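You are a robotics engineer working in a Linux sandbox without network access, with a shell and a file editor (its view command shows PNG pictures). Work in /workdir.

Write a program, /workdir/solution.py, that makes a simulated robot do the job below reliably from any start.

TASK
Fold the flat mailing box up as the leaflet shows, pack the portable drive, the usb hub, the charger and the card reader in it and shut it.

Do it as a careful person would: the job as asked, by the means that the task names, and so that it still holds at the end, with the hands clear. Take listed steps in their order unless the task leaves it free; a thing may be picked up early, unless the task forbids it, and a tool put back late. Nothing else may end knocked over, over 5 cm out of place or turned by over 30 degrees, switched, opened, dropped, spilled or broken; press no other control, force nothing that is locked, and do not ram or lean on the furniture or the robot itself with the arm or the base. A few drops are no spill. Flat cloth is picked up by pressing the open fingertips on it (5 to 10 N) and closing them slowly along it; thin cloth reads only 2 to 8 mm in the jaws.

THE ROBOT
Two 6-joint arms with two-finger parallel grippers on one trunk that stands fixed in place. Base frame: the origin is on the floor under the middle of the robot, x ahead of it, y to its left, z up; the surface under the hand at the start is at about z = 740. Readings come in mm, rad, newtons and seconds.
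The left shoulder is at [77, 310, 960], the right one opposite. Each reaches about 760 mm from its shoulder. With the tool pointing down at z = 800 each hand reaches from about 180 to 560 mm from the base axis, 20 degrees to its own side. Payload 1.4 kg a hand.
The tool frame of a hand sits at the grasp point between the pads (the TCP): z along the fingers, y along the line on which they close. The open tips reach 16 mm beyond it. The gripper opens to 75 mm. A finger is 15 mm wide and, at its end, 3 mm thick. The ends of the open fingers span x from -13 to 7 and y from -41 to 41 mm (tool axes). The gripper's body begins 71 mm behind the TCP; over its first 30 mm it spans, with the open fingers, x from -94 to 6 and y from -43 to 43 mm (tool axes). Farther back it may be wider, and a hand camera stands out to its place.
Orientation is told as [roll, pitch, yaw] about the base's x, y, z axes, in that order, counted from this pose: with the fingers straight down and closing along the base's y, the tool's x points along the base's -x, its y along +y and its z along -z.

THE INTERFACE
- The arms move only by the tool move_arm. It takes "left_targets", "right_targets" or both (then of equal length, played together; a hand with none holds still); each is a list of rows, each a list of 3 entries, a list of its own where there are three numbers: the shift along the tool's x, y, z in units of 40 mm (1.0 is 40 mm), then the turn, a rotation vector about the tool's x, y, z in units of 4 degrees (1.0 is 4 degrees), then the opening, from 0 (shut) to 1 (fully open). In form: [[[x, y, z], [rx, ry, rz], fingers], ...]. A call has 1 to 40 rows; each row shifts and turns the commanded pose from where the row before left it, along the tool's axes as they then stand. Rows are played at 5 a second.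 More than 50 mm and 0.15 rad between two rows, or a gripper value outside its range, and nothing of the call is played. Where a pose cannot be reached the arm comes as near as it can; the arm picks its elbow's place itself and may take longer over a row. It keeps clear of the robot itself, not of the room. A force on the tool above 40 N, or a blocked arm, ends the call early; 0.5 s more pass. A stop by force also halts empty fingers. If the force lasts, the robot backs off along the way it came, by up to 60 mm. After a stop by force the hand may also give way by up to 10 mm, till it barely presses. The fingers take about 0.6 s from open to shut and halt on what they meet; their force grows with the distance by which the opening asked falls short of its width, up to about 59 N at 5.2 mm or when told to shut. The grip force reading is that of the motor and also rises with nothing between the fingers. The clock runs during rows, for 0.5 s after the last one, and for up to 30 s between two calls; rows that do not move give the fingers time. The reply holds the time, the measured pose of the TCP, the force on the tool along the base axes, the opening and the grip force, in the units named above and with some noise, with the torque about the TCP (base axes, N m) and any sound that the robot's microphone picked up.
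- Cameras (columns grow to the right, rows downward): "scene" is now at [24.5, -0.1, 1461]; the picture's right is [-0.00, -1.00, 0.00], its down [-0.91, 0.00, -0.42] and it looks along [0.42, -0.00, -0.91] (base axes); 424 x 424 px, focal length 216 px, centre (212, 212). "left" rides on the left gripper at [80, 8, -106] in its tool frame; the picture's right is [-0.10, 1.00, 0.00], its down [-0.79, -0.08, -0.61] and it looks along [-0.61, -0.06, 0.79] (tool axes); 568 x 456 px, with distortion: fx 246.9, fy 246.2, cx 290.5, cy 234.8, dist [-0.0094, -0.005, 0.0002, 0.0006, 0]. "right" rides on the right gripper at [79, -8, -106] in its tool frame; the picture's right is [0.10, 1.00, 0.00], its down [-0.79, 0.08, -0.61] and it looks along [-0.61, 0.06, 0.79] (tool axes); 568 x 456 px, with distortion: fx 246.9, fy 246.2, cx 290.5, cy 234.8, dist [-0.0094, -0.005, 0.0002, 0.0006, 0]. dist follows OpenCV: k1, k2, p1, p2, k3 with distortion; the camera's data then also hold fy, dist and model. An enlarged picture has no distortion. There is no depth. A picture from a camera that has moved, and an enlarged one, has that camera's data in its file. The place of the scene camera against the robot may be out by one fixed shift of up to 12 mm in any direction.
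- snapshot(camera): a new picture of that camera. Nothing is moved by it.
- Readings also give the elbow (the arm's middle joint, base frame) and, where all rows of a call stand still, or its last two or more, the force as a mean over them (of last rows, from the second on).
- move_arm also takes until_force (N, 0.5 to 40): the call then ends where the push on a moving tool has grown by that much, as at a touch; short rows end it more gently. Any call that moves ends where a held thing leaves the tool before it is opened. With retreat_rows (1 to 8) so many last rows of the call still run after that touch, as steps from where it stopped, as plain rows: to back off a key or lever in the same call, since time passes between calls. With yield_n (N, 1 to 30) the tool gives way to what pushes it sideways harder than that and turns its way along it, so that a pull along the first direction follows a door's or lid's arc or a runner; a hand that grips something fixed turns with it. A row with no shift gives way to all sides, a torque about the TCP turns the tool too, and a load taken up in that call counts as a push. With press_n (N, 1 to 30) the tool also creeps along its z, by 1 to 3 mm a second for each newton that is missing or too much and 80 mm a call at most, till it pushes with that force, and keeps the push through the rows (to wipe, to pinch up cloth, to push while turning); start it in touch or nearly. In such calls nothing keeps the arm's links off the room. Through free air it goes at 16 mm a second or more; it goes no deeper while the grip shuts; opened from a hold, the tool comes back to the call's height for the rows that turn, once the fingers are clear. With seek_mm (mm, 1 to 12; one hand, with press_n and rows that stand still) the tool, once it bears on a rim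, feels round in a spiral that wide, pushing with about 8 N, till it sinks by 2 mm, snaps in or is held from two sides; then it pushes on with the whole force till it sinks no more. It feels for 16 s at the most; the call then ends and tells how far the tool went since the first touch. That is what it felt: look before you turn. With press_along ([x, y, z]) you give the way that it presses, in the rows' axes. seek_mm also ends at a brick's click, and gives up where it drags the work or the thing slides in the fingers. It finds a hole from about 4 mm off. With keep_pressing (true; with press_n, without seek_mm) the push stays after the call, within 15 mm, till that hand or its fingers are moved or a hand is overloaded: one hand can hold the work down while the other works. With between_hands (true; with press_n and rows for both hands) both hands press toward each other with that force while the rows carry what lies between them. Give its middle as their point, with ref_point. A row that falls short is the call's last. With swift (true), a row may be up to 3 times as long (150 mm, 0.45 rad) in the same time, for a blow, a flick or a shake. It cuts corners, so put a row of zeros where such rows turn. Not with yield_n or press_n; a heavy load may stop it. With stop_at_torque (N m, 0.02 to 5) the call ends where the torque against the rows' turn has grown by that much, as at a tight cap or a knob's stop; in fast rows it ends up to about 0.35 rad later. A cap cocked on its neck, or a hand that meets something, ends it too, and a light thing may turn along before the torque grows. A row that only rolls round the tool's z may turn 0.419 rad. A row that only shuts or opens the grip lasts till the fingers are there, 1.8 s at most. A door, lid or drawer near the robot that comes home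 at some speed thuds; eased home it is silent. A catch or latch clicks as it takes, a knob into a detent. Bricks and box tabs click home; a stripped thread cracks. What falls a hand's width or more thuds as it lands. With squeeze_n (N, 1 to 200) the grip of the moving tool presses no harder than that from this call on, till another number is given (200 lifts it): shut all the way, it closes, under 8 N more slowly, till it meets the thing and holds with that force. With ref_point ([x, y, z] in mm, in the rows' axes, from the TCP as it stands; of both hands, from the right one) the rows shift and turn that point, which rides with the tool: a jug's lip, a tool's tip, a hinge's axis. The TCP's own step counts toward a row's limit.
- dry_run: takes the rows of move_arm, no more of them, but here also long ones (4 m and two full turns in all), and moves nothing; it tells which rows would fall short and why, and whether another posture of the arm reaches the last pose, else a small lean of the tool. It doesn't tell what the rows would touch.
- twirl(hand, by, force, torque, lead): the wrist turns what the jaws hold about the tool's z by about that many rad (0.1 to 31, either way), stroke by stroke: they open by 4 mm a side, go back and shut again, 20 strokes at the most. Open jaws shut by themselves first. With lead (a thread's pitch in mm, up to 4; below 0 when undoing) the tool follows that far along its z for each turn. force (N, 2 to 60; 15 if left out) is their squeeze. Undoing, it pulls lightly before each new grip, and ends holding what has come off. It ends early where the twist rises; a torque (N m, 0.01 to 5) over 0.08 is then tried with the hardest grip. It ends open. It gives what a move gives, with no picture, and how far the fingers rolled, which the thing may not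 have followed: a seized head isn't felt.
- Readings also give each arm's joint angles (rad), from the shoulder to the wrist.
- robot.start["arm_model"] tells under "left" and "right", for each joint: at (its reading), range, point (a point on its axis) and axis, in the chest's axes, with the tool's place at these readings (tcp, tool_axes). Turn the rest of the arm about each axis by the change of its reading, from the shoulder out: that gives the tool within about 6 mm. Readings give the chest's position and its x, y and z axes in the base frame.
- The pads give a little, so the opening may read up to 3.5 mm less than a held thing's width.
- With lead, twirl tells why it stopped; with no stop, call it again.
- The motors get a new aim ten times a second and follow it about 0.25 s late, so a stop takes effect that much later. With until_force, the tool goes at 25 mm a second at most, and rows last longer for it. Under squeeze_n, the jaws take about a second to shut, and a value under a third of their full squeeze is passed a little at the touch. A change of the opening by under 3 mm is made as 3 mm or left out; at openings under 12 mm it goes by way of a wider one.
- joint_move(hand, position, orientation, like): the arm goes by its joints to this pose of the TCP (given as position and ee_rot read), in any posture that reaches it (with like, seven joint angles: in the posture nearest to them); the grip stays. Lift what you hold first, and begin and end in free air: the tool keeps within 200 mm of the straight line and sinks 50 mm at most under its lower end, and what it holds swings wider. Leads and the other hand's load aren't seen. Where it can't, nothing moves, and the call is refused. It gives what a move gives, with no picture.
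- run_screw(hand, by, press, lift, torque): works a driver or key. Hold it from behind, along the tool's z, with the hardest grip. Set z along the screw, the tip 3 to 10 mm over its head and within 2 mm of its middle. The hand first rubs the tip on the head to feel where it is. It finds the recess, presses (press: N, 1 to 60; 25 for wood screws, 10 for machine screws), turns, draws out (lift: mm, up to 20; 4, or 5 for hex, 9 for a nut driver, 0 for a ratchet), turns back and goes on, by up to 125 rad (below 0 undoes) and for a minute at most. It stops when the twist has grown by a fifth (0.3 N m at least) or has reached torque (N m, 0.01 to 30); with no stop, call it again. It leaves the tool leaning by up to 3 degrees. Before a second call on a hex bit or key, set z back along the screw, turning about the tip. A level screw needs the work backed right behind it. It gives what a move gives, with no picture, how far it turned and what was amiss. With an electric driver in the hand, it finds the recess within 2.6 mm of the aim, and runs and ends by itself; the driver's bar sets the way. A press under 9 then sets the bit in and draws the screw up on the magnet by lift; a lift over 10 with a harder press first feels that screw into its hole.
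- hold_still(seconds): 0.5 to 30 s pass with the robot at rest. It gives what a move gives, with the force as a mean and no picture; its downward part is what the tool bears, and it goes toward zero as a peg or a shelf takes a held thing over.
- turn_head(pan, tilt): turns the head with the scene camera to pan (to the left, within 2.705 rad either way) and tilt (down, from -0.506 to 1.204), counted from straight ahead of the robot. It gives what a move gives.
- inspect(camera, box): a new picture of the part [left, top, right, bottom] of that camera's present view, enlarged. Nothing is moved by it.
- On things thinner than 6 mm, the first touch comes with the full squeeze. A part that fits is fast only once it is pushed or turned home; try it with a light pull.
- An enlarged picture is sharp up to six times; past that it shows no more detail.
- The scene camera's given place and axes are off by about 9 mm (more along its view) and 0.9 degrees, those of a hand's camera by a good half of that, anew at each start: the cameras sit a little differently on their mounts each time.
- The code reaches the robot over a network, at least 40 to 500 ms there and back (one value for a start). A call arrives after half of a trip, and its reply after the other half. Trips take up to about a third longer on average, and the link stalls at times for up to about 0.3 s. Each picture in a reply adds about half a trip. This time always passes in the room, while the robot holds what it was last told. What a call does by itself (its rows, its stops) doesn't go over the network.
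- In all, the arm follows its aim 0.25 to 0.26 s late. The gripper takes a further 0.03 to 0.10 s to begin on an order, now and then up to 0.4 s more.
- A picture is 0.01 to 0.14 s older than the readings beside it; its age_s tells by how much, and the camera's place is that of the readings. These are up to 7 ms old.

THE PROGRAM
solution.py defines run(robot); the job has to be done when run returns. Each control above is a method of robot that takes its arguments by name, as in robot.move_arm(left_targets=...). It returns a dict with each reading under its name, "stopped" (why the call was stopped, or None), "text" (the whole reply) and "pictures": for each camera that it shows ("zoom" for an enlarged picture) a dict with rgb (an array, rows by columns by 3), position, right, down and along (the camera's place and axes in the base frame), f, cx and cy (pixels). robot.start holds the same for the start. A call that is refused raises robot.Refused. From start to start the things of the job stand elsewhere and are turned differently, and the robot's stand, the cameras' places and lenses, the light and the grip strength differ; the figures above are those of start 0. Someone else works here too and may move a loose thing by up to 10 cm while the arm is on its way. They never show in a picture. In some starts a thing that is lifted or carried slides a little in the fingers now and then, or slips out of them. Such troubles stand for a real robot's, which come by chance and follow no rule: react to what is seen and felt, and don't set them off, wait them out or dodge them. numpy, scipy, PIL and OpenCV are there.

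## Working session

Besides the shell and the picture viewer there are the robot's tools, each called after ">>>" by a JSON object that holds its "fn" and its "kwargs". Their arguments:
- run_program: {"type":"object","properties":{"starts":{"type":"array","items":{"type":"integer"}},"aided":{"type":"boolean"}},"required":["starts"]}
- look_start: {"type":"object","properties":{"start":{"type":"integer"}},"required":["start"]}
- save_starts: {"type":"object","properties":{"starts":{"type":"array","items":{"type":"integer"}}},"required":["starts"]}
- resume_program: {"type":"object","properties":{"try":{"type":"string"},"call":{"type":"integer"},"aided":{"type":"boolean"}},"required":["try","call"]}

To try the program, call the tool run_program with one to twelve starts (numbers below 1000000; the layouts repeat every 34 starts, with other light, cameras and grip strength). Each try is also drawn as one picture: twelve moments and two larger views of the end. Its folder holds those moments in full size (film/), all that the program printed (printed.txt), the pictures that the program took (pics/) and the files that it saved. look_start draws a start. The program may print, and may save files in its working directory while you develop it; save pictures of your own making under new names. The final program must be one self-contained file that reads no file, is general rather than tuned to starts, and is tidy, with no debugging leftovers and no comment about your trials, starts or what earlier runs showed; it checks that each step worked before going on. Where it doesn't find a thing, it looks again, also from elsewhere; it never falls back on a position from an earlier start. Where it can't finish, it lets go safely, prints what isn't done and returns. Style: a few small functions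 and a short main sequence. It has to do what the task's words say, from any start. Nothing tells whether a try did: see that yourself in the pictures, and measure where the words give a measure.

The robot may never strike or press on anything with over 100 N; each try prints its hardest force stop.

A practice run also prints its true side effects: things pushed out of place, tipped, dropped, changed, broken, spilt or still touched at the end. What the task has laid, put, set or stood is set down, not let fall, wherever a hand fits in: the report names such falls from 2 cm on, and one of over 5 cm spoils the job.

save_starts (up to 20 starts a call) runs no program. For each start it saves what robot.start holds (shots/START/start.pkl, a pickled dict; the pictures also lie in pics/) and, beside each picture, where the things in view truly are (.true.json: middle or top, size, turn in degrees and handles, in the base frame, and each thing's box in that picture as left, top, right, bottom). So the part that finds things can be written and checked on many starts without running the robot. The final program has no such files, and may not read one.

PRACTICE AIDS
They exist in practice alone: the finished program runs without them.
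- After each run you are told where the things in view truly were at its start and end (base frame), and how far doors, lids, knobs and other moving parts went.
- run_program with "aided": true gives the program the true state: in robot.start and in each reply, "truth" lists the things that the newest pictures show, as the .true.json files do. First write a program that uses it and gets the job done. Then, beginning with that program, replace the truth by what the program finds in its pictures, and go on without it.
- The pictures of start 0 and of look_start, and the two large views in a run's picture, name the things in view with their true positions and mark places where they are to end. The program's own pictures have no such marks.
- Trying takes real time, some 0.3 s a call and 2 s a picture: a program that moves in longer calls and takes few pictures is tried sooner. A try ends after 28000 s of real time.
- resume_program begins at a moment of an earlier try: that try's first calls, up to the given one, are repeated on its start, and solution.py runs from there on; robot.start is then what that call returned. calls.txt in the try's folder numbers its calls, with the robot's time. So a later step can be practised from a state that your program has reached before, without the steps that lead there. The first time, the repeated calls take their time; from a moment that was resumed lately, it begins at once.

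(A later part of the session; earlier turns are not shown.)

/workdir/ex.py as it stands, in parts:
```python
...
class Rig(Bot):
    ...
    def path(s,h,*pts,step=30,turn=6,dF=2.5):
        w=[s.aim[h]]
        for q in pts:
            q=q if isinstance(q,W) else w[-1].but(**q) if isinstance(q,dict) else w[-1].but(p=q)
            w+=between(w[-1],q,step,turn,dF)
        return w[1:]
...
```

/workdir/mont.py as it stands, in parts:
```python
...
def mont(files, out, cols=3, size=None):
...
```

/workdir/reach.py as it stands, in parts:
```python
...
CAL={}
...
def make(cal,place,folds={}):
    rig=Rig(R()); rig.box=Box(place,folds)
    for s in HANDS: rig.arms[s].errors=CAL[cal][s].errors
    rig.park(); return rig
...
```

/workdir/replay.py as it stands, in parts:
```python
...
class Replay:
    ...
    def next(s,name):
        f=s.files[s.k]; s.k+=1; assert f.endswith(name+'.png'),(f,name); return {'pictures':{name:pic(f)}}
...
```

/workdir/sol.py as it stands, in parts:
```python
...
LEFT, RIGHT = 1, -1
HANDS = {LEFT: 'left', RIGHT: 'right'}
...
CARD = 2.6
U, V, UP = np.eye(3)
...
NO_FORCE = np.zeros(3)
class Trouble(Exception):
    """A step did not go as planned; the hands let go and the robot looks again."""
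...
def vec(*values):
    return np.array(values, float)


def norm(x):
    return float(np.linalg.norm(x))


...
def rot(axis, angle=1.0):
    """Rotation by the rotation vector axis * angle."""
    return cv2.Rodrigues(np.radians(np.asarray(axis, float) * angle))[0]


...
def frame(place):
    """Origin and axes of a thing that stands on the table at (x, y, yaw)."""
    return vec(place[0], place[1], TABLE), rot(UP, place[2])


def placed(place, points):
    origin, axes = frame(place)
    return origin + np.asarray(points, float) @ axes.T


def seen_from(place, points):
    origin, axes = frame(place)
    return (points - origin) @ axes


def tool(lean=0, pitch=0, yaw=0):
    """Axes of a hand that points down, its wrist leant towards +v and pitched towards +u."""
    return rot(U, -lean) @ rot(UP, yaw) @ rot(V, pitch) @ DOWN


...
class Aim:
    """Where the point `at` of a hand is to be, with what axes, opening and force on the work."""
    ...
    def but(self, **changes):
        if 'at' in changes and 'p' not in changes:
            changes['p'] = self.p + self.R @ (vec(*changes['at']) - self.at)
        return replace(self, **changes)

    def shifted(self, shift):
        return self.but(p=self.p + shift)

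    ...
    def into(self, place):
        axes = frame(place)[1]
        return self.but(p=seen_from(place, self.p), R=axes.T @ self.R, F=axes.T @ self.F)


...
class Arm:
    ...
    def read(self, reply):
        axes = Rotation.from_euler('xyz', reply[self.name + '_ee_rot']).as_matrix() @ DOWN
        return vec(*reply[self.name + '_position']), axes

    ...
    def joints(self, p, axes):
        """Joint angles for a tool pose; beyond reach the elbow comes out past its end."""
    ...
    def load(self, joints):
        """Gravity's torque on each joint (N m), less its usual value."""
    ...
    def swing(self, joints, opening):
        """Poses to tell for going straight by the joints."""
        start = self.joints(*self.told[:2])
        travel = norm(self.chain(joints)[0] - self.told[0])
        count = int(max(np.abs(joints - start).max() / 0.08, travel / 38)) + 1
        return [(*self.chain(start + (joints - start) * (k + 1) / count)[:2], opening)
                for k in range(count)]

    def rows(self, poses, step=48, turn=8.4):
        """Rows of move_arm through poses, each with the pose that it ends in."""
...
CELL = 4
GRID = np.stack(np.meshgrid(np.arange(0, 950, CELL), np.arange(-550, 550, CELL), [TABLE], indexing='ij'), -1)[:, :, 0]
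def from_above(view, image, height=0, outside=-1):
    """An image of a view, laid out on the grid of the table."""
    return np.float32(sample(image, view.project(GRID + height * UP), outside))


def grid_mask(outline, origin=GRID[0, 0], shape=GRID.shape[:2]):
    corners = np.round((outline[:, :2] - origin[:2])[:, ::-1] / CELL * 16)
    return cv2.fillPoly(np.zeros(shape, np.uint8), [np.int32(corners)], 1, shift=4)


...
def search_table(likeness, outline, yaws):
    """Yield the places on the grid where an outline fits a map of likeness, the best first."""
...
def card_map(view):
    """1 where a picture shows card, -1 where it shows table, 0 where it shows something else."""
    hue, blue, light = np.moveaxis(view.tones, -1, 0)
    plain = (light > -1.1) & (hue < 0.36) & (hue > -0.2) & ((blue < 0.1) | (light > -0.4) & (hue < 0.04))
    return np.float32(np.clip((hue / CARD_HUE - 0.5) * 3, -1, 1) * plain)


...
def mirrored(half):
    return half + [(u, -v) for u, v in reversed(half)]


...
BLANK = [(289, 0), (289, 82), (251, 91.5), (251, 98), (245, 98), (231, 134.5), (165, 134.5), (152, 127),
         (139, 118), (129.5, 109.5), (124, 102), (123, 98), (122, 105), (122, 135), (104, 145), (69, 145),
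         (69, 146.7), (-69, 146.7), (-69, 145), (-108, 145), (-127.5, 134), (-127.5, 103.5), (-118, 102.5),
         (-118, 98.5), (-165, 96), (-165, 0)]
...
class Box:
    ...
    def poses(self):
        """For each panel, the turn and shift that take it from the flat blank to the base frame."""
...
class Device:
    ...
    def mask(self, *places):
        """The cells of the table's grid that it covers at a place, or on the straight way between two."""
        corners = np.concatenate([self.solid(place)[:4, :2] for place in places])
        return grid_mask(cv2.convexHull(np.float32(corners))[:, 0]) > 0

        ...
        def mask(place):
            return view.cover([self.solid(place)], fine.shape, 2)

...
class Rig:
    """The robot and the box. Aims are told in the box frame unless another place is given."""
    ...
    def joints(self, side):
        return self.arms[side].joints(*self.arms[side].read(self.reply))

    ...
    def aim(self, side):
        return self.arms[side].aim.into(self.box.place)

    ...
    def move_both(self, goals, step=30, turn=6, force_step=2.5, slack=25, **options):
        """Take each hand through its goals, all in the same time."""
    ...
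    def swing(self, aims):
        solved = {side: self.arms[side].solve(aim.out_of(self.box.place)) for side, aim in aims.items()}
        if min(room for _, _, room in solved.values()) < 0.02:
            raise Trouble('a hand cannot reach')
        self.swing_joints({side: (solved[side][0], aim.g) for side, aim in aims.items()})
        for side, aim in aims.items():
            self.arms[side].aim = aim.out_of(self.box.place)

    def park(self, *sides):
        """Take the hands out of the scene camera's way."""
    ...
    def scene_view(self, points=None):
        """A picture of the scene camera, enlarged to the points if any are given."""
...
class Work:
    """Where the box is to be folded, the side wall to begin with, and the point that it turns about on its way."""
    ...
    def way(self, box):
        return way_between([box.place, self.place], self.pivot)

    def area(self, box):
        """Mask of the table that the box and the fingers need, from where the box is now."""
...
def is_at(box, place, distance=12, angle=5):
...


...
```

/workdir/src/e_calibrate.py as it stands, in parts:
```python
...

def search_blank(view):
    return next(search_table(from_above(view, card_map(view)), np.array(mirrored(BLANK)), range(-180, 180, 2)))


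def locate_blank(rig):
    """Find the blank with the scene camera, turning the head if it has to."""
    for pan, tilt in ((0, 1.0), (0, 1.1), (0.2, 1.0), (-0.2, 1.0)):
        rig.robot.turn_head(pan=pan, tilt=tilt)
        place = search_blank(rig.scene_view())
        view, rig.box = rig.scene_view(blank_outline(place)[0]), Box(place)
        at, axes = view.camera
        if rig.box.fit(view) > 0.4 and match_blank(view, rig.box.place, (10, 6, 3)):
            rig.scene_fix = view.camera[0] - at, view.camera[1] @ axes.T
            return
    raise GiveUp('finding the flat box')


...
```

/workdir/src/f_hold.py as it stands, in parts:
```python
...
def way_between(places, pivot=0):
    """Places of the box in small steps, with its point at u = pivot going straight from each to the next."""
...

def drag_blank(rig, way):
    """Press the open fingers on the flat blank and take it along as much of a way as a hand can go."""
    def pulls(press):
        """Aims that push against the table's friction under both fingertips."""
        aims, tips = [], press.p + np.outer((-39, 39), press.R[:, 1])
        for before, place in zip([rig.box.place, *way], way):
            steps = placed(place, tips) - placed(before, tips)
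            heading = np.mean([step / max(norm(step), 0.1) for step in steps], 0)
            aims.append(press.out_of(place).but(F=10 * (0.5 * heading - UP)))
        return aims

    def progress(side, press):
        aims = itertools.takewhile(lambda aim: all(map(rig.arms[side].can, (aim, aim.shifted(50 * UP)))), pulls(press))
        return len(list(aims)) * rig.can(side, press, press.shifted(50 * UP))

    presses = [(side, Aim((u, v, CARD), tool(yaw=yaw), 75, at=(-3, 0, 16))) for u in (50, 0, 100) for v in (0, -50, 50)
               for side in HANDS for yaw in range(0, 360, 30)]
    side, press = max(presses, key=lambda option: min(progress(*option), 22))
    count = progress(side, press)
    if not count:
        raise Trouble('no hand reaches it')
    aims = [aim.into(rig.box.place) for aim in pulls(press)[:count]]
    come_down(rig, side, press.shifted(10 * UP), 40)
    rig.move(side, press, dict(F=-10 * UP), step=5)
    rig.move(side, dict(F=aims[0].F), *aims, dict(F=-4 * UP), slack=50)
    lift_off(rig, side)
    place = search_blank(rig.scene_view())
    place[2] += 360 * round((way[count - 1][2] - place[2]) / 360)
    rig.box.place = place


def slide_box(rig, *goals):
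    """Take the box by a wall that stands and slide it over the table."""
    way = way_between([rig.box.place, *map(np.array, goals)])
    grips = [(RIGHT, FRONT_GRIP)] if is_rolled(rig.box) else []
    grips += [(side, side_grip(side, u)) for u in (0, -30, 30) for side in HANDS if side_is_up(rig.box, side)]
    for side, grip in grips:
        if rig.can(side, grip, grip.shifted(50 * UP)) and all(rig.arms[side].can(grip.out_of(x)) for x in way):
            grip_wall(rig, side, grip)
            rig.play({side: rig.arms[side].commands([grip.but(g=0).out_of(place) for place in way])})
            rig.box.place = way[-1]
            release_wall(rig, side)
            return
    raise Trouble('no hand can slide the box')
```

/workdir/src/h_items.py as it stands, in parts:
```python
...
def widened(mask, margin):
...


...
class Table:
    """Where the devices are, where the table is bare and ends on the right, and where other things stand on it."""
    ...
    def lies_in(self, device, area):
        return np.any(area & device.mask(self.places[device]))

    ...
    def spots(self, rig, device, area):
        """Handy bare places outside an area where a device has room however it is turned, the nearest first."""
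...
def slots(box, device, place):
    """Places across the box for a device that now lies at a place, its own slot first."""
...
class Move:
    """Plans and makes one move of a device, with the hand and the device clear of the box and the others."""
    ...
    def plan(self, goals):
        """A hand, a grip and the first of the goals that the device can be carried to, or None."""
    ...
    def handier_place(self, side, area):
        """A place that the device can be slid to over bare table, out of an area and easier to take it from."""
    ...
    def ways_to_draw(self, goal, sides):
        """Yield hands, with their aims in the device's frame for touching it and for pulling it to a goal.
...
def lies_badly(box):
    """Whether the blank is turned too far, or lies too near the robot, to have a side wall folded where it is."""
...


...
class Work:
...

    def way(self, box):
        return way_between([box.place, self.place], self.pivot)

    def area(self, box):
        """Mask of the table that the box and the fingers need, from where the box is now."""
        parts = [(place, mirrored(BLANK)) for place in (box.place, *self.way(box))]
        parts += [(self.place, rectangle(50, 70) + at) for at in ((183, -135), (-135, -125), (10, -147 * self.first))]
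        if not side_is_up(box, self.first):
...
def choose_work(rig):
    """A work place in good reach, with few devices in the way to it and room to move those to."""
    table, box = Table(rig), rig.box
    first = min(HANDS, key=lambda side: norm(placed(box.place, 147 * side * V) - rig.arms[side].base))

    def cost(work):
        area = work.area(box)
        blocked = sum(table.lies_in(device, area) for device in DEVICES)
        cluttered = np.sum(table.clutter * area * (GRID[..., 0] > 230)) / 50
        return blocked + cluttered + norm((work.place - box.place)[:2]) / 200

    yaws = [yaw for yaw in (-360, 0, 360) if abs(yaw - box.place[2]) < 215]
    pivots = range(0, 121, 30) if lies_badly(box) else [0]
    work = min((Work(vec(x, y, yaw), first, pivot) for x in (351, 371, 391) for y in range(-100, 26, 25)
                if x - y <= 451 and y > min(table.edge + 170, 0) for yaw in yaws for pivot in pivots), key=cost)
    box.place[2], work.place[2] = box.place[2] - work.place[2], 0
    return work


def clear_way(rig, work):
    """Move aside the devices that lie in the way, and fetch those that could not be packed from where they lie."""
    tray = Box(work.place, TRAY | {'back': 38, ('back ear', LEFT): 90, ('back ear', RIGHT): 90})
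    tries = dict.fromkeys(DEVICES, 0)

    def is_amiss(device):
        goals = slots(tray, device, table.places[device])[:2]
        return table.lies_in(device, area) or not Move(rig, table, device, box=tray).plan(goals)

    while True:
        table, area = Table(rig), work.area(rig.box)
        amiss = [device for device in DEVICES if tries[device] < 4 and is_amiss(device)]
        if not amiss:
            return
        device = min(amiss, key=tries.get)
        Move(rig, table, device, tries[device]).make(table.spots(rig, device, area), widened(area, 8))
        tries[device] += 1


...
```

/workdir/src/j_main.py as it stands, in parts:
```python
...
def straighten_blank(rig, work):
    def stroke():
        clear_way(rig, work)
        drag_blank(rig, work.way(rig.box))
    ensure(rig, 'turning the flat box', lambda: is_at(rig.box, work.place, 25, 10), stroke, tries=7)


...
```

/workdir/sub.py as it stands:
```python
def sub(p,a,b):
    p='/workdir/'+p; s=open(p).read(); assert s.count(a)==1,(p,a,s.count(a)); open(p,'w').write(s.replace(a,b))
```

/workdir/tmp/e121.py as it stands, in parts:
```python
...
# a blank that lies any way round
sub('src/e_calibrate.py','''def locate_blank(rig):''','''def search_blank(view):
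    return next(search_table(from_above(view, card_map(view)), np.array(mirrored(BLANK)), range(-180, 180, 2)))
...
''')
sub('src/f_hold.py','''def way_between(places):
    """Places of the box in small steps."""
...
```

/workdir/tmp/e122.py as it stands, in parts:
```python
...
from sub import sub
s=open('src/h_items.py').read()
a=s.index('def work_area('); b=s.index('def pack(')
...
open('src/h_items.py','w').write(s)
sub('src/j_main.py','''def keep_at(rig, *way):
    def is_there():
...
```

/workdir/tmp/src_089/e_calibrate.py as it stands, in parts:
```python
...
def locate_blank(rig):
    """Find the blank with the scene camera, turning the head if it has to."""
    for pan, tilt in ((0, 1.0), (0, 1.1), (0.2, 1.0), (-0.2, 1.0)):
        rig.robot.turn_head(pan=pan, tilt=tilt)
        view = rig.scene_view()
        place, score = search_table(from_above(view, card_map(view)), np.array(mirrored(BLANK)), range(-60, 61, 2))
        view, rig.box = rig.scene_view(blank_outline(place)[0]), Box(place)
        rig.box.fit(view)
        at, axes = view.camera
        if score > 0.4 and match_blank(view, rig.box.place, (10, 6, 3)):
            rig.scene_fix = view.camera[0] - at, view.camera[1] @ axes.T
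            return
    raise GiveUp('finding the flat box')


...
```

>>> {"fn": "run_program", "kwargs": {"starts": [32,33], "aided": true}}

```text
start 32: the program ran to its end; ended at 378 s after 187 calls; force stops 0; side effects: none; picture: runs/122_start32/film.png
truly, at the start (base frame, mm): flat mailing box middle [430.0, 22.0, 741.0], turned 82.0 degrees; portable drive middle [279.0, 240.0, 748.0], turned -138.0 degrees; flat mailing box inside top [429.0, 22.0, 743.0], turned 82.0 degrees; usb hub middle [582.0, 224.0, 749.0], turned 174.0 degrees; charger middle [305.0, -166.0, 750.0], turned -79.0 degrees; card reader middle [415.0, -206.0, 748.0], turned 133.0 degrees; flat mailing box right back ear middle [355.0, 158.0, 741.0], turned to 0.0 degrees (shut 90.0, open 0.0); flat mailing box right lid wing middle [263.0, 161.0, 741.0], turned to 0.0 degrees (shut 90.0, open 0.0); flat mailing box right side middle [448.0, 145.0, 741.0], turned to 0.0 degrees (shut 90.0, open 0.0); flat mailing box back wall middle [337.0, 35.0, 741.0], turned to -0.0 degrees (shut 90.0, open 0.0); flat mailing box left back ear middle [320.0, -88.0, 741.0], turned to 0.0 degrees (shut 90.0, open 0.0); flat mailing box lid middle [249.0, 48.0, 741.0], turned to -0.0 degrees (shut 90.0, open 0.0); flat mailing box left lid wing middle [230.0, -64.0, 741.0], turned to 0.0 degrees (shut 90.0, open 0.0); flat mailing box left side middle [413.0, -101.0, 741.0], turned to 0.0 degrees (shut 90.0, open 0.0); flat mailing box right front ear middle [544.0, 131.0, 741.0], turned to -0.0 degrees (shut 90.0, open 0.0); purple cloth middle [446.0, 396.0, 760.0], its own corners [[392.0, 322.0, 742.0], [460.0, 369.0, 741.0], [571.0, 391.0, 741.0], [341.0, 477.0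, 741.0]], 31% lying open
truly, at the end (base frame, mm): flat mailing box middle [498.0, 55.0, 742.0], turned 116.0 degrees; portable drive middle [279.0, 240.0, 748.0], turned -138.0 degrees; flat mailing box inside top [497.0, 55.0, 743.0], turned 116.0 degrees; usb hub middle [587.0, 254.0, 749.0], turned 165.0 degrees; charger middle [322.0, -254.0, 750.0], turned -145.0 degrees; card reader middle [414.0, -243.0, 748.0], turned 97.0 degrees; air bulb middle [245.0, 485.0, 784.0], turned -90.0 degrees; key brush middle [245.0, 545.0, 781.0], turned -90.0 degrees; purple cloth middle [446.0, 396.0, 760.0], its own corners [[392.0, 322.0, 742.0], [460.0, 369.0, 741.0], [571.0, 391.0, 741.0], [341.0, 477.0, 741.0]], 31% lying open; lens pen middle [245.0, 605.0, 773.0], turned -90.0 degrees; flat mailing box left lid wing middle [381.0, -129.0, 742.0], turned to 0.6 degrees (shut 90.0, open 0.0); supply tester middle [170.0, -660.0, 751.0], turned -176.0 degrees; flat mailing box right back ear middle [360.0, 126.0, 742.0], turned to 0.4 degrees (shut 90.0, open 0.0); flat mailing box right side middle [444.0, 167.0, 742.0], turned to 0.4 degrees (shut 90.0, open 0.0); flat mailing box lid flap middle [258.0, -62.0, 742.0], turned to 0.0 degrees (shut 90.0, open 0.0); kit tray middle [426.0, 640.0, 753.0], turned -90.0 degrees
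truly, parts that move: flat mailing box right back ear turns from 90 (shut) to 0 (open) degrees: 0 at the start, 0 to 0.4 on the way, 0.4 at the end; flat mailing box right lid wing turns from 90 (shut) to 0 (open) degrees: 0 at the start, 0 to 0.6 on the way, 0.6 at the end; flat mailing box right side turns from 90 (shut) to 0 (open) degrees: 0 at the start, 0 to 0.4 on the way, 0.4 at the end; flat mailing box back wall turns from 90 (shut) to 0 (open) degrees: -0 at the start, -0 to 0.1 on the way, 0 at the end; flat mailing box left back ear turns from 90 (shut) to 0 (open) degrees: 0 at the start, 0 to 0.8 on the way, 0.8 at the end; flat mailing box lid turns from 90 (shut) to 0 (open) degrees: -0 at the start, -0.1 to -0 on the way, -0 at the end; flat mailing box left lid wing turns from 90 (shut) to 0 (open) degrees: 0 at the start, 0 to 0.6 on the way, 0.6 at the end; flat mailing box left side turns from 90 (shut) to 0 (open) degrees: 0 at the start, 0 to 0.3 on the way, 0.3 at the end
work Work(place=array([371.,   0.,   0.]), first=1, pivot=0) [ 426.3   27.2 -188.1]
edge -270.0 dict_values([array([272.5, 245. , 132.8]), array([577. , 231.5,  84. ]), array([ 300. , -160.5,    7.5]), array([ 410.5, -200.5,   44.2])])
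drag: the left hand cannot reach
   TROUBLE in play: a pose was out of reach
now [ 437.8  -43.5 -183.1]
now [ 503.5  -55.2 -180. ]
now [ 465.5   52.2 -165.7]
now [ 494.8   62.2 -153.7]
end t=375 calls=187 real=378 cpu=32

start 33: the program ran to its end; ended at 363 s after 186 calls; force stops 0; side effects: none; picture: runs/122_start33/film.png
truly, at the start (base frame, mm): flat mailing box middle [482.0, -90.0, 741.0], turned -158.0 degrees; portable drive middle [391.0, 263.0, 748.0], turned -142.0 degrees; flat mailing box inside top [483.0, -92.0, 743.0], turned -158.0 degrees; usb hub middle [295.0, 112.0, 749.0], turned 169.0 degrees; charger middle [215.0, -162.0, 750.0], turned -138.0 degrees; card reader middle [300.0, -163.0, 748.0], turned -90.0 degrees; flat mailing box right side middle [368.0, -137.0, 741.0], turned to 0.0 degrees (shut 90.0, open 0.0); flat mailing box right back ear middle [403.0, -224.0, 741.0], turned to 0.0 degrees (shut 90.0, open 0.0); flat mailing box right front ear middle [331.0, -48.0, 741.0], turned to -0.0 degrees (shut 90.0, open 0.0); flat mailing box inner wall middle [427.0, 44.0, 741.0], turned to 0.0 degrees (shut 90.0, open 0.0); flat mailing box wall top middle [437.0, 21.0, 741.0], turned to -0.0 degrees (shut 90.0, open 0.0); flat mailing box right lid wing middle [448.0, -306.0, 741.0], turned to 0.0 degrees (shut 90.0, open 0.0); flat mailing box back wall middle [518.0, -177.0, 741.0], turned to -0.0 degrees (shut 90.0, open 0.0); flat mailing box front wall middle [447.0, -3.0, 741.0], turned to -0.0 degrees (shut 90.0, open 0.0); flat mailing box lid middle [552.0, -260.0, 741.0], turned to -0.0 degrees (shut 90.0, open 0.0); flat mailing box left front ear middle [560.0, 46.0, 741.0], turned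 to -0.0 degrees (shut 90.0, open 0.0)
truly, at the end (base frame, mm): flat mailing box middle [412.0, -20.0, 741.0], turned -130.0 degrees; portable drive middle [391.0, 263.0, 748.0], turned -142.0 degrees; flat mailing box inside top [413.0, -21.0, 743.0], turned -130.0 degrees; usb hub middle [283.0, 123.0, 749.0], turned 151.0 degrees; charger middle [215.0, -162.0, 750.0], turned -138.0 degrees; card reader middle [299.0, -164.0, 748.0], turned -90.0 degrees; air bulb middle [245.0, 485.0, 784.0], turned -90.0 degrees; key brush middle [245.0, 545.0, 781.0], turned -90.0 degrees; purple cloth middle [446.0, 396.0, 760.0], its own corners [[392.0, 322.0, 742.0], [460.0, 369.0, 741.0], [571.0, 391.0, 741.0], [341.0, 477.0, 741.0]], 31% lying open; lens pen middle [245.0, 605.0, 773.0], turned -90.0 degrees; flat mailing box right back ear middle [404.0, -175.0, 742.0], turned to 0.2 degrees (shut 90.0, open 0.0); supply tester middle [170.0, -660.0, 751.0], turned -176.0 degrees; flat mailing box right lid wing middle [482.0, -227.0, 742.0], turned to 0.1 degrees (shut 90.0, open 0.0); flat mailing box right side middle [332.0, -116.0, 742.0], turned to 0.3 degrees (shut 90.0, open 0.0); flat mailing box left front ear middle [417.0, 137.0, 742.0], turned to 0.0 degrees (shut 90.0, open 0.0); kit tray middle [426.0, 640.0, 753.0], turned -90.0 degrees
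truly, parts that move: flat mailing box right side turns from 90 (shut) to 0 (open) degrees: 0 at the start, 0 to 0.3 on the way, 0.3 at the end; flat mailing box right back ear turns from 90 (shut) to 0 (open) degrees: 0 at the start, 0 to 0.2 on the way, 0.2 at the end; flat mailing box right front ear turns from 90 (shut) to 0 (open) degrees: -0 at the start, -0 to -0 on the way, 0 at the end; flat mailing box inner wall turns from 90 (shut) to 0 (open) degrees: 0 at the start, 0 to 0 on the way, 0 at the end; flat mailing box wall top turns from 90 (shut) to 0 (open) degrees: -0 at the start, -0 to -0 on the way, 0 at the end; flat mailing box right lid wing turns from 90 (shut) to 0 (open) degrees: 0 at the start, 0 to 0.1 on the way, 0.1 at the end; flat mailing box back wall turns from 90 (shut) to 0 (open) degrees: -0 at the start, -0 to 0.1 on the way, 0 at the end; flat mailing box front wall turns from 90 (shut) to 0 (open) degrees: -0 at the start, -0 to 0.2 on the way, 0.1 at the end
work Work(place=array([391., -50.,   0.]), first=-1, pivot=90) [479.5 -93.4 -68.1]
edge -278.0 dict_values([array([390.5, 260. , 126.8]), array([294.5, 111.5,  77.2]), array([ 212.5, -163.5,  132.8]), array([ 298. , -165. ,   -2.2])])
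now [431.5 -26.2 -47.6]
now [416.  -24.2 -41.4]
drag: the left hand cannot reach
   TROUBLE in play: a pose was out of reach
now [410.2 -23.  -40.5]
drag: the left hand cannot reach
   TROUBLE in play: a pose was out of reach
now [408.2 -22.5 -40. ]
end t=362 calls=186 real=333 cpu=19
```

```bash
cd /workdir; for s in 32 33; do grep -v "HOVER\|WEAK" runs/122_start$s/trace.txt | cut -c1-220 | tail -48; done
```

```text
2 park:726 @430,22,172 dri:279,240,8,y-138 hub:582,224,9,y174 cha:305,-166,10,y-79 rea:415,-206,8,y133 
4 t5 LOOK q0.68 [438.   25.  171.9] true-[-8.  -3.   0.1]  0.1s
5 t5 LOOK q0.69 [438.   25.  171.9] true-[-8.  -3.   0.1]  0.1s
73 t122 LOOK q0.69 [438.2  24.8 171.9] true-[-8.2 -2.8  0.1]  0.1s
141 t242 LOOK q0.69 [438.2  24.8 171.9] true-[-8.2 -2.8  0.1]  0.1s
142 t242 LOOK q0.69 [426.3  27.2 171.9] true-[ 3.7 -5.2  0.1]  0.1s
work Work(place=array([371.,   0.,   0.]), first=1, pivot=0) [ 426.3   27.2 -188.1]
edge -270.0 dict_values([array([272.5, 245. , 132.8]), array([577. , 231.5,  84. ]), array([ 300. , -160.5,    7.5]), array([ 410.5, -200.5,   44.2])])
154 come_down:1025 l[51 -2 12] lag[-1 2 0] F[0 -1 0] o75.0  
155 drag_blank:1095 l[52 -1 1] lag[-2 1 1] F[0 -1 12] o74.9  
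156 drag_blank:1096 l[31 43 3] lag[-19 24 0] F[0 -2 6] o74.9 @441,-48,177 cha:301,-195,10,y-113 rea:415,-227,8,y116 
drag: the left hand cannot reach
   TROUBLE in play: a pose was out of reach
157 let_go:746 l[1 61 84] lag[0 0 0] F[3 -1 0] o75.0   left hand out of reach, approached as far as the arm can: row 7 (row 7: joint 4 at its end (1 is at the shoulder); short by 12.0 mm and 0.0 rad)
161 t282 LOOK q0.69 [ 437.8  -43.3 -183. ] true-[  3.2  -5.7 360. ]  0.2s
162 t282 LOOK q0.68 [ 437.8  -43.5 -183.1] true-[  3.2  -5.5 360.1]  0.2s
now [ 437.8  -43.5 -183.1]
164 come_down:1025 l[58 -9 14] lag[-8 9 -1] F[3 -2 1] o75.0  
165 drag_blank:1095 l[59 -9 1] lag[-9 9 2] F[-3 1 13] o74.9  
166 drag_blank:1096 l[36 26 3] lag[-8 0 0] F[0 1 2] o75.0 @507,-62,-180 cha:321,-233,10,y-143 rea:414,-243,8,y97 
167 lift_off:1013 l[34 21 82] lag[-6 5 -2] F[-2 2 -1] o75.0  
170 t311 LOOK q0.87 [ 503.5  -55.2 -180. ] true-[ 3.5 -5.8  0. ]  0.1s
now [ 503.5  -55.2 -180. ]
172 come_down:1025 r[52 1 12] lag[-2 -1 1] F[0 1 1] o75.0  
173 drag_blank:1095 r[53 2 0] lag[-3 -2 2] F[-1 -1 12] o75.0  
175 drag_blank:1096 r[88 -50 3] lag[-6 -6 -1] F[0 0 3] o74.9 @469,45,-166 hub:585,244,9,y164 cha:322,-254,10,y-145 
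176 lift_off:1013 r[81 -53 79] lag[2 -2 1] F[0 0 -1] o75.0  
179 t345 LOOK q0.80 [ 465.5   52.2 -165.7] true-[ 3.5 -6.2 -0.3]  0.1s
now [ 465.5   52.2 -165.7]
181 come_down:1025 l[56 -10 16] lag[-6 10 -4] F[-1 0 1] o75.0  
182 drag_blank:1095 l[58 -12 1] lag[-8 12 2] F[1 0 9] o74.9  
183 drag_blank:1096 l[75 40 5] lag[-23 9 -3] F[3 -1 3] o74.9 @498,55,-154 hub:587,254,9,y165 
184 lift_off:1013 l[58 43 83] lag[-6 5 -3] F[1 0 0] o75.0  
187 t375 LOOK q0.86 [ 494.8   62.2 -153.7] true-[ 3.2 -7.2 -0.3]  0.3s
now [ 494.8   62.2 -153.7]
end t=375 calls=187 real=378 cpu=32
2 park:726 @482,-90,-68 dri:391,263,8,y-142 hub:295,112,9,y169 cha:215,-162,10,y-138 rea:300,-163,8,y-90 
4 t5 LOOK q0.79 [471.  -85.2 -68. ] true-[11.  -4.8  0. ]  0.1s
5 t5 LOOK q0.81 [472.  -86.2 -68.2] true-[10.  -3.8  0.2]  0.1s
73 t133 LOOK q0.81 [472.  -86.  -68.1] true-[10.  -4.   0.1]  0.1s
141 t256 LOOK q0.81 [472.  -86.  -68.1] true-[10.  -4.   0.1]  0.1s
142 t256 LOOK q0.81 [479.5 -93.4 -68.1] true-[2.5 3.4 0.1]  0.1s
work Work(place=array([391., -50.,   0.]), first=-1, pivot=90) [479.5 -93.4 -68.1]
edge -278.0 dict_values([array([390.5, 260. , 126.8]), array([294.5, 111.5,  77.2]), array([ 212.5, -163.5,  132.8]), array([ 298. , -165. ,   -2.2])])
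154 come_down:1025 r[53 -1 14] lag[-3 1 -1] F[0 -2 1] o75.1  
155 drag_blank:1095 r[53 -2 2] lag[-3 2 1] F[1 0 12] o74.8  
156 drag_blank:1096 r[-55 -21 3] lag[1 1 -1] F[0 0 6] o75.1 @434,-24,-47 hub:291,118,9,y163 
157 lift_off:1013 r[-57 -21 79] lag[2 2 1] F[0 -2 0] o75.1  
160 t288 LOOK q0.85 [431.5 -26.2 -47.6] true-[2.5 2.2 0.6]  0.1s
now [431.5 -26.2 -47.6]
162 come_down:1025 r[50 0 10] lag[0 0 2] F[-1 -2 0] o75.1  
163 drag_blank:1095 r[51 -1 2] lag[-1 1 0] F[1 2 13] o74.8  
164 drag_blank:1096 r[25 -5 3] lag[-1 -4 -1] F[0 2 5] o75.1 @419,-22,-41 hub:286,121,9,y156 
165 lift_off:1013 r[23 -11 81] lag[1 2 -1] F[1 1 -1] o75.1  
168 t310 LOOK q0.85 [416.  -24.2 -41.4] true-[3.  2.2 0.4]  0.1s
now [416.  -24.2 -41.4]
170 come_down:1025 l[48 -3 12] lag[2 3 1] F[1 -1 0] o75.1  
171 drag_blank:1095 l[45 -4 1] lag[5 4 2] F[-1 1 12] o74.8  
172 drag_blank:1096 l[34 0 2] lag[2 -2 0] F[-5 1 4] o74.8 @414,-21,-40 hub:284,122,9,y152 
drag: the left hand cannot reach
   TROUBLE in play: a pose was out of reach
173 let_go:746 l[42 2 93] lag[0 0 0] F[-1 0 0] o75.1   left hand out of reach, approached as far as the arm can: row 8 (row 8: joint 4 at its end (1 is at the shoulder); short by 30.0 mm and 0.0 rad)
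177 t337 LOOK q0.85 [410.2 -23.  -40.5] true-[3.8 2.  0.5]  0.1s
now [410.2 -23.  -40.5]
179 come_down:1025 l[47 -2 14] lag[3 2 -1] F[0 1 1] o75.1  
180 drag_blank:1095 l[46 -2 1] lag[4 2 2] F[2 -1 12] o74.8  
181 drag_blank:1096 l[40 8 3] lag[1 -9 0] F[-2 2 3] o74.8 @412,-20,-40 
drag: the left hand cannot reach
   TROUBLE in play: a pose was out of reach
182 let_go:746 l[47 11 101] lag[0 0 0] F[-1 0 -2] o75.1   left hand out of reach, approached as far as the arm can: row 8 (row 8: joint 4 at its end (1 is at the shoulder); short by 25.0 mm and 0.0 rad)
186 t362 LOOK q0.84 [408.2 -22.5 -40. ] true-[3.8 2.5 0. ]  0.2s
now [408.2 -22.5 -40. ]
end t=362 calls=186 real=333 cpu=19
```

```bash
cd /workdir; cat > tmp/e123.py <<'E'
s=open('src/f_hold.py').read()
a=s.index('def drag_blank('); b=s.index('def slide_box(')
s=s[:a]+'''def drag_blank(rig, way):
    """Press on the flat blank with a fingertip of each hand, and take it along as much of a way as they can go."""
    start = rig.box.place

    def pulls(side, point, pitch):
        """Aims along the way, pushing against the table's friction, for as long as the hand reaches them."""
        track = np.array([placed(place, point) for place in (start, *way)])
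        aims = (Aim(p, tool(15 * side, pitch), 0, 7 * (0.45 * step / max(norm(step), 0.1) - UP))
                for p, step in zip(track, np.gradient(track, axis=0)))
        return itertools.takewhile(lambda aim: all(map(rig.arms[side].can, (aim, aim.shifted(80 * UP)))), aims)

    def stroke(u, slant, pitch):
        """Pairs of aims, for as long as the hands stay side by side."""
        across = rot(UP, slant - start[2]) @ V * 90
        pairs = zip(*(pulls(side, vec(u, 0, CARD) + side * across, pitch) for side in HANDS))
        return list(itertools.takewhile(lambda pair: pair[0].p[1] - pair[1].p[1] > 140, pairs))

    options = itertools.product((50, 0, 100, -50, 150), (0, 18, -18, 36, -36), (-10, -25))
    pairs = max((stroke(*option) for option in options), key=len)
    if len(pairs) < 2:
        raise Trouble('the hands do not reach it')
    aims = {side: [aim.into(start) for aim in own] for side, own in zip(HANDS, zip(*pairs))}
    touch = {side: own[0].but(F=NO_FORCE) for side, own in aims.items()}
    rig.swing({side: aim.shifted(70 * UP) for side, aim in touch.items()})
    rig.move_both({side: [aim.shifted(10 * UP)] for side, aim in touch.items()})
    rig.move_both({side: [aim, dict(F=-7 * UP)] for side, aim in touch.items()}, step=5)
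    rig.move_both({side: [*own, dict(F=-3 * UP)] for side, own in aims.items()}, step=9, slack=40)
    rig.move_both({side: [dict(F=NO_FORCE), own[-1].p + 78 * UP] for side, own in aims.items()})
    rig.box.place = way[len(pairs) - 2]


'''+s[b:]
open('src/f_hold.py','w').write(s)
from sub import sub
sub('src/e_calibrate.py','''def search_blank(view):
    return next(search_table(from_above(view, card_map(view)), np.array(mirrored(BLANK)), range(-180, 180, 2)))


''','')
sub('src/e_calibrate.py','''        place = search_blank(rig.scene_view())
''','''        view = rig.scene_view()
        place = next(search_table(from_above(view, card_map(view)), np.array(mirrored(BLANK)), range(-180, 180, 2)))
''')
E
PYTHONPATH=/workdir python3 tmp/e123.py; ./build.sh
cat > tmp/dragtest.py <<'E'
import sys; sys.path.insert(0,'/workdir')
import os; os.chdir('/workdir')
from reach import *
import time, coll
from mont import mont
gaps=[]
def play(rig,poses,**o):
    if len(poses)==2:
        P={h:[e for _,e in rig.arms[h].rows(poses[h])] for h in HANDS}
        gaps.append(min(coll.gap(*[rig.arms[h].joints(*P[h][min(i,len(P[h])-1)][:2]) for h in HANDS]) for i in range(max(map(len,P.values())))))
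    for side,own in poses.items(): rig.arms[side].told=own[-1]
Rig.play=play
for start,pivot in (((430,22,172),0),((430,22,172),60),((430,22,-188),60),((430,22,-188),120),((482,-90,-68),60),((283,26,24),0)):
    cal=list(CAL)[0]; rig=make(cal,vec(*start)); work=Work(vec(351,0,0),1,pivot); out=[]
    for k in range(6):
        if is_at(rig.box,work.place,25,10): break
        t=time.time(); gaps.clear()
        try: drag_blank(rig,work.way(rig.box))
        except Trouble as e: print('trouble',e); break
        out.append((rig.box.place,round(min(gaps)),round(time.time()-t,1))); rig.park()
    print(start,pivot,*out)
ims=[]
for n in (32,33):
    t,work,box,arms=pickle.load(open(f'runs/122_start{n}/table.pkl','rb'))
    for yaw,pivot,place in ([(171.9,0,(351,-25,0)),(171.9,60,(371,-50,0)),(-188.1,0,(371,0,0)),(-188.1,90,(371,-50,0))] if n==32 else [(-68,90,(391,-50,0)),(-68,0,(391,-25,0))]):
        box.place[2]=yaw; area=Work(vec(*place),1,pivot).area(box)
        im=np.zeros(area.shape+(3,),np.uint8); im[t.bare]=(0,130,0); im[t.clutter>0]=(200,0,200); im[area]=im[area]//2+80
        for d,p in t.places.items(): im[d.mask(p)]=(0,0,255)
        for x in (200,300,400,500,600): im[x//4,::4]=(255,255,255)
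        im=np.ascontiguousarray(im[20:190][::-1,::-1]); ims.append(cv2.resize(im,None,fx=2,fy=2,interpolation=cv2.INTER_NEAREST))
mont(ims,'tmp/m.png',3)
E
time python3 tmp/dragtest.py
```

```text
1946 sol.py
(430, 22, 172) 0 (array([397.6,  13. , 101.4]), 101, 1.0) (array([365.2,   3.9,  30.9]), 100, 1.4) (array([351.,   0.,   0.]), 104, 0.8)
(430, 22, 172) 60 (array([399.1, -40.9, 101.4]), 101, 1.1) (array([352.2, -25.3,  30.9]), 100, 1.2) (array([351.,   0.,   0.]), 106, 0.4)
(430, 22, -188) 60 (array([ 412.6,   72.5, -116.4]), 99, 1.0) (array([358.8,  49.5, -44.8]), 101, 1.3) (array([351.,   0.,   0.]), 109, 0.8)
(430, 22, -188) 120 (array([ 425.4,  131.5, -116.4]), 96, 1.1) (array([347.7,  93.7, -44.8]), 99, 1.3) (array([351.,   0.,   0.]), 109, 0.8)
(482, -90, -68) 60 (array([357. ,  -4.7,  -4.2]), 109, 0.6)
(283, 26, 24) 0 (array([351.,   0.,   0.]), 111, 0.4)
real	0m14.973s
user	0m14.483s
sys	0m0.300s
```

View /workdir/tmp/m.png

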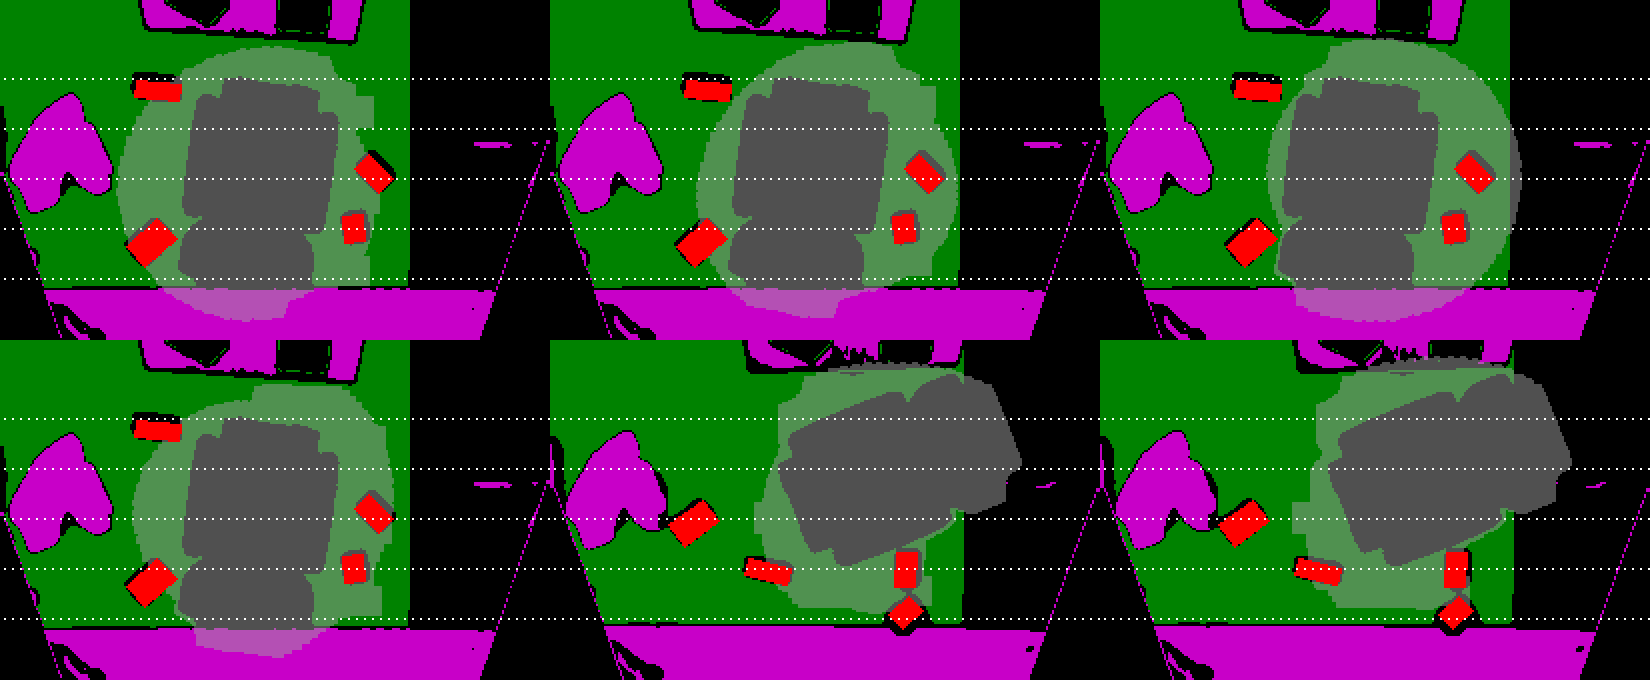

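```bash
cd /workdir; cat > tmp/e124.py <<'E'
from sub import sub
sub('src/h_items.py','''    def way(self, box):
        return way_between([box.place, self.place], self.pivot)
''','''    def way(self, box):
        """A blank that lies badly is drawn in as it turns, to keep it off the leaflet."""
        way = way_between([box.place, self.place], self.pivot)
        far = [max(placed(place, [(u, v, 0) for u, v in mirrored(BLANK)])[:, 0]) for place in way]
        return [place - lies_badly(box) * max(0, x - max(far[-1], far[0] - 6 * (k + 1))) * U
                for k, (place, x) in enumerate(zip(way, far))]
''')
sub('src/h_items.py','''    pivots = range(0, 121, 30) if lies_badly(box) else [0]
    work = min((Work(vec(x, y, yaw), first, pivot) for x in (351, 371, 391) for y''','''    xs, pivots = ((351, 371), range(0, 121, 30)) if lies_badly(box) else ((351, 371, 391), [0])
    work = min((Work(vec(x, y, yaw), first, pivot) for x in xs for y''')
sub('src/h_items.py','''"""A work place in good reach, with few devices in the way to it and room to move those to."""''','''"""A work place in good reach that has few devices in its way."""''')
sub('src/h_items.py','''def clear_way(rig, work):
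    """Move aside the devices that lie in the way, and fetch those that could not be packed from where they lie."""''',
'''def seats(box, place):
    """Places on the flat blank's flaps for a device that now lies at a place, the nearest first."""
    points = placed(box.place, list(itertools.product((108, -108), (-70, 70, 0), [0])))
    return [vec(x, y, place[2] + turn) for x, y, _ in sorted(points, key=lambda point: norm((point - place)[:2]))
            for turn in (0, -40, 40, -80, 80)]


def clear_way(rig, work, turning=False):
    """Move aside the devices that lie in the way, and fetch those that could not be packed from where they lie.

    While the blank is being turned, a device that finds no room on the table may ride on it.
    """''')
sub('src/h_items.py','''        goals = slots(tray, device, table.places[device])[:2]
        return table.lies_in(device, area) or not Move(rig, table, device, box=tray).plan(goals)
''','''        place = table.places[device]
        if turning:
            return table.lies_in(device, area) and norm((seats(rig.box, place)[0] - place)[:2]) > 20
        return table.lies_in(device, area) or not Move(rig, table, device, box=tray).plan(slots(tray, device, place)[:2])
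''')
sub('src/h_items.py','''        if not amiss:
            return
        device = min(amiss, key=tries.get)
        Move(rig, table, device, tries[device]).make(table.spots(rig, device, area), widened(area, 8))
''','''        if not amiss:
            return table
        device = min(amiss, key=tries.get)
        goals = table.spots(rig, device, area) + seats(rig.box, table.places[device]) * turning
        Move(rig, table, device, tries[device]).make(goals, widened(area, 8))
''')
sub('src/j_main.py','''        clear_way(rig, work)
        drag_blank(rig, work.way(rig.box))''','''        table = clear_way(rig, work, turning=True)
        drag_blank(rig, work.way(rig.box), list(table.places.values()))''')
sub('src/f_hold.py',"def drag_blank(rig, way):","def drag_blank(rig, way, devices):")
sub('src/f_hold.py','''        track = np.array([placed(place, point) for place in (start, *way)])
''','''        track = np.array([placed(place, point) for place in (start, *way)])
        if any(norm((track[0] - place)[:2]) < 68 for place in devices):
            return []
''')
sub('src/f_hold.py',"(50, 0, 100, -50, 150)","(50, 0, 100, -25, -50, 150)")
E
PYTHONPATH=/workdir python3 tmp/e124.py; ./build.sh; awk 'length>120{print FILENAME": "FNR}' src/*.py
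cat > tmp/turnmock.py <<'E'
"""offline mock of the turning stage on the saved tables"""
import sys; sys.path.insert(0,'/workdir')
import os; os.chdir('/workdir')
from reach import *
import time, copy
from mont import mont
ims=[]
for n in (32,33):
    T0,work,box,arms=pickle.load(open(f'runs/122_start{n}/table.pkl','rb'))
    box.place[2]=(box.place[2]+180)%360-180
    rig=make(list(CAL)[0],box.place); 
    for s in HANDS: rig.arms[s].errors=arms[s].errors
    places=dict(T0.places)
    def blank(place): return widened(grid_mask(placed(place,[(u,v,0) for u,v in mirrored(BLANK)])),4)
    ground=T0.bare|widened(blank(box.place),8)|widened(sum(T0.hidden.values()),4); ground&=(GRID[...,1]>=T0.edge)&(GRID[...,0]>180)&(T0.clutter==0)
    def init(t,rig):
        t.places=dict(places); t.edge=T0.edge; t.clutter=T0.clutter
        t.hidden={d:widened(d.mask(p),12) for d,p in places.items()}
        t.bare=ground&~blank(rig.box.place)&~widened(sum(d.mask(p) for d,p in places.items()),4)
    Table.__init__=init
    Rig.look=lambda rig,*a:rig.park()
    Move.look_closely=lambda m,*a:m.start
    def carry(m,side,grip,goal): print('   carry',m.device.name,side,m.start,'->',goal); places[m.device]=goal
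    def draw(m,area):
        side = LEFT if m.start[1] > m.box.place[1] else RIGHT
        goal=m.handier_place(side,area); ok=next(m.ways_to_draw(goal,(side,-side)),None); print('   DRAW',m.device.name,m.start,goal,bool(ok))
        if ok: places[m.device]=goal
    Move.carry=carry; Move.draw=draw
    _drag=drag_blank
    def drag(rig,way,devs):
        a=rig.box.place.copy(); on=[d for d,p in places.items() if blank(a)[tuple(np.int32((p[:2]-GRID[0,0,:2])/CELL))]]
        show(); _drag(rig,way,devs); b=rig.box.place; print('   drag',a,b)
        for d in on: places[d]=vec(*placed(b,seen_from(a,frame(places[d])[0]))[:2],places[d][2]+b[2]-a[2])
    sol.drag_blank=drag
    def show():
        t=Table(rig); area=work.area(rig.box)
        im=np.zeros(area.shape+(3,),np.uint8); im[t.bare]=(0,130,0); im[t.clutter>0]=(200,0,200); im[area]=im[area]//2+80
        for d,p in t.places.items(): im[d.mask(p)]=(0,0,255)
        ims.append(cv2.resize(np.ascontiguousarray(im[20:190,40:][::-1,::-1]),None,fx=1.5,fy=1.5,interpolation=cv2.INTER_NEAREST))
    t=time.time(); work=choose_work(rig); print(n,work,rig.box.place,round(time.time()-t,1))
    straighten_blank(rig,work); print('turned',round(time.time()-t,1)); clear_way(rig,work); show(); print('cleared',round(time.time()-t,1))
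mont(ims,'tmp/m.png',4)
E
time python3 tmp/turnmock.py
```

```text
1965 sol.py
src/h_items.py: 320
32 Work(place=array([371.,   0.,   0.]), first=1, pivot=0) [ 426.   27. -188.] 0.7
   carry charger 1 [ 300. -160.    8.] -> [360. 254.  88.]
   carry card reader -1 [ 410. -200.   44.] -> [523. -57.  44.]
   drag [ 426.   27. -188.] [ 405.   17. -116.]
   drag [ 405.   17. -116.] [384.   6. -45.]
   drag [384.   6. -45.] [371.   0.   0.]
turned 8.5
   DRAW usb hub [577. 232.  84.] [457. 232.  84.] True
   carry card reader 1 [263.  70. 232.] -> [312. 326. 232.]
cleared 12.7
33 Work(place=array([371., -75.,   0.]), first=-1, pivot=0) [479. -93. -68.] 0.1
   carry usb hub 1 [294. 112.  77.] -> [264. 146.  77.]
   carry charger -1 [ 212. -164.  133.] -> [324. 146. 133.]
   carry card reader 1 [ 298. -165.   -2.] -> [408. 158.  38.]
   drag [479. -93. -68.] [371. -75.   0.]
turned 1.7
cleared 2.7
real	0m16.856s
user	0m16.426s
sys	0m0.332s
```

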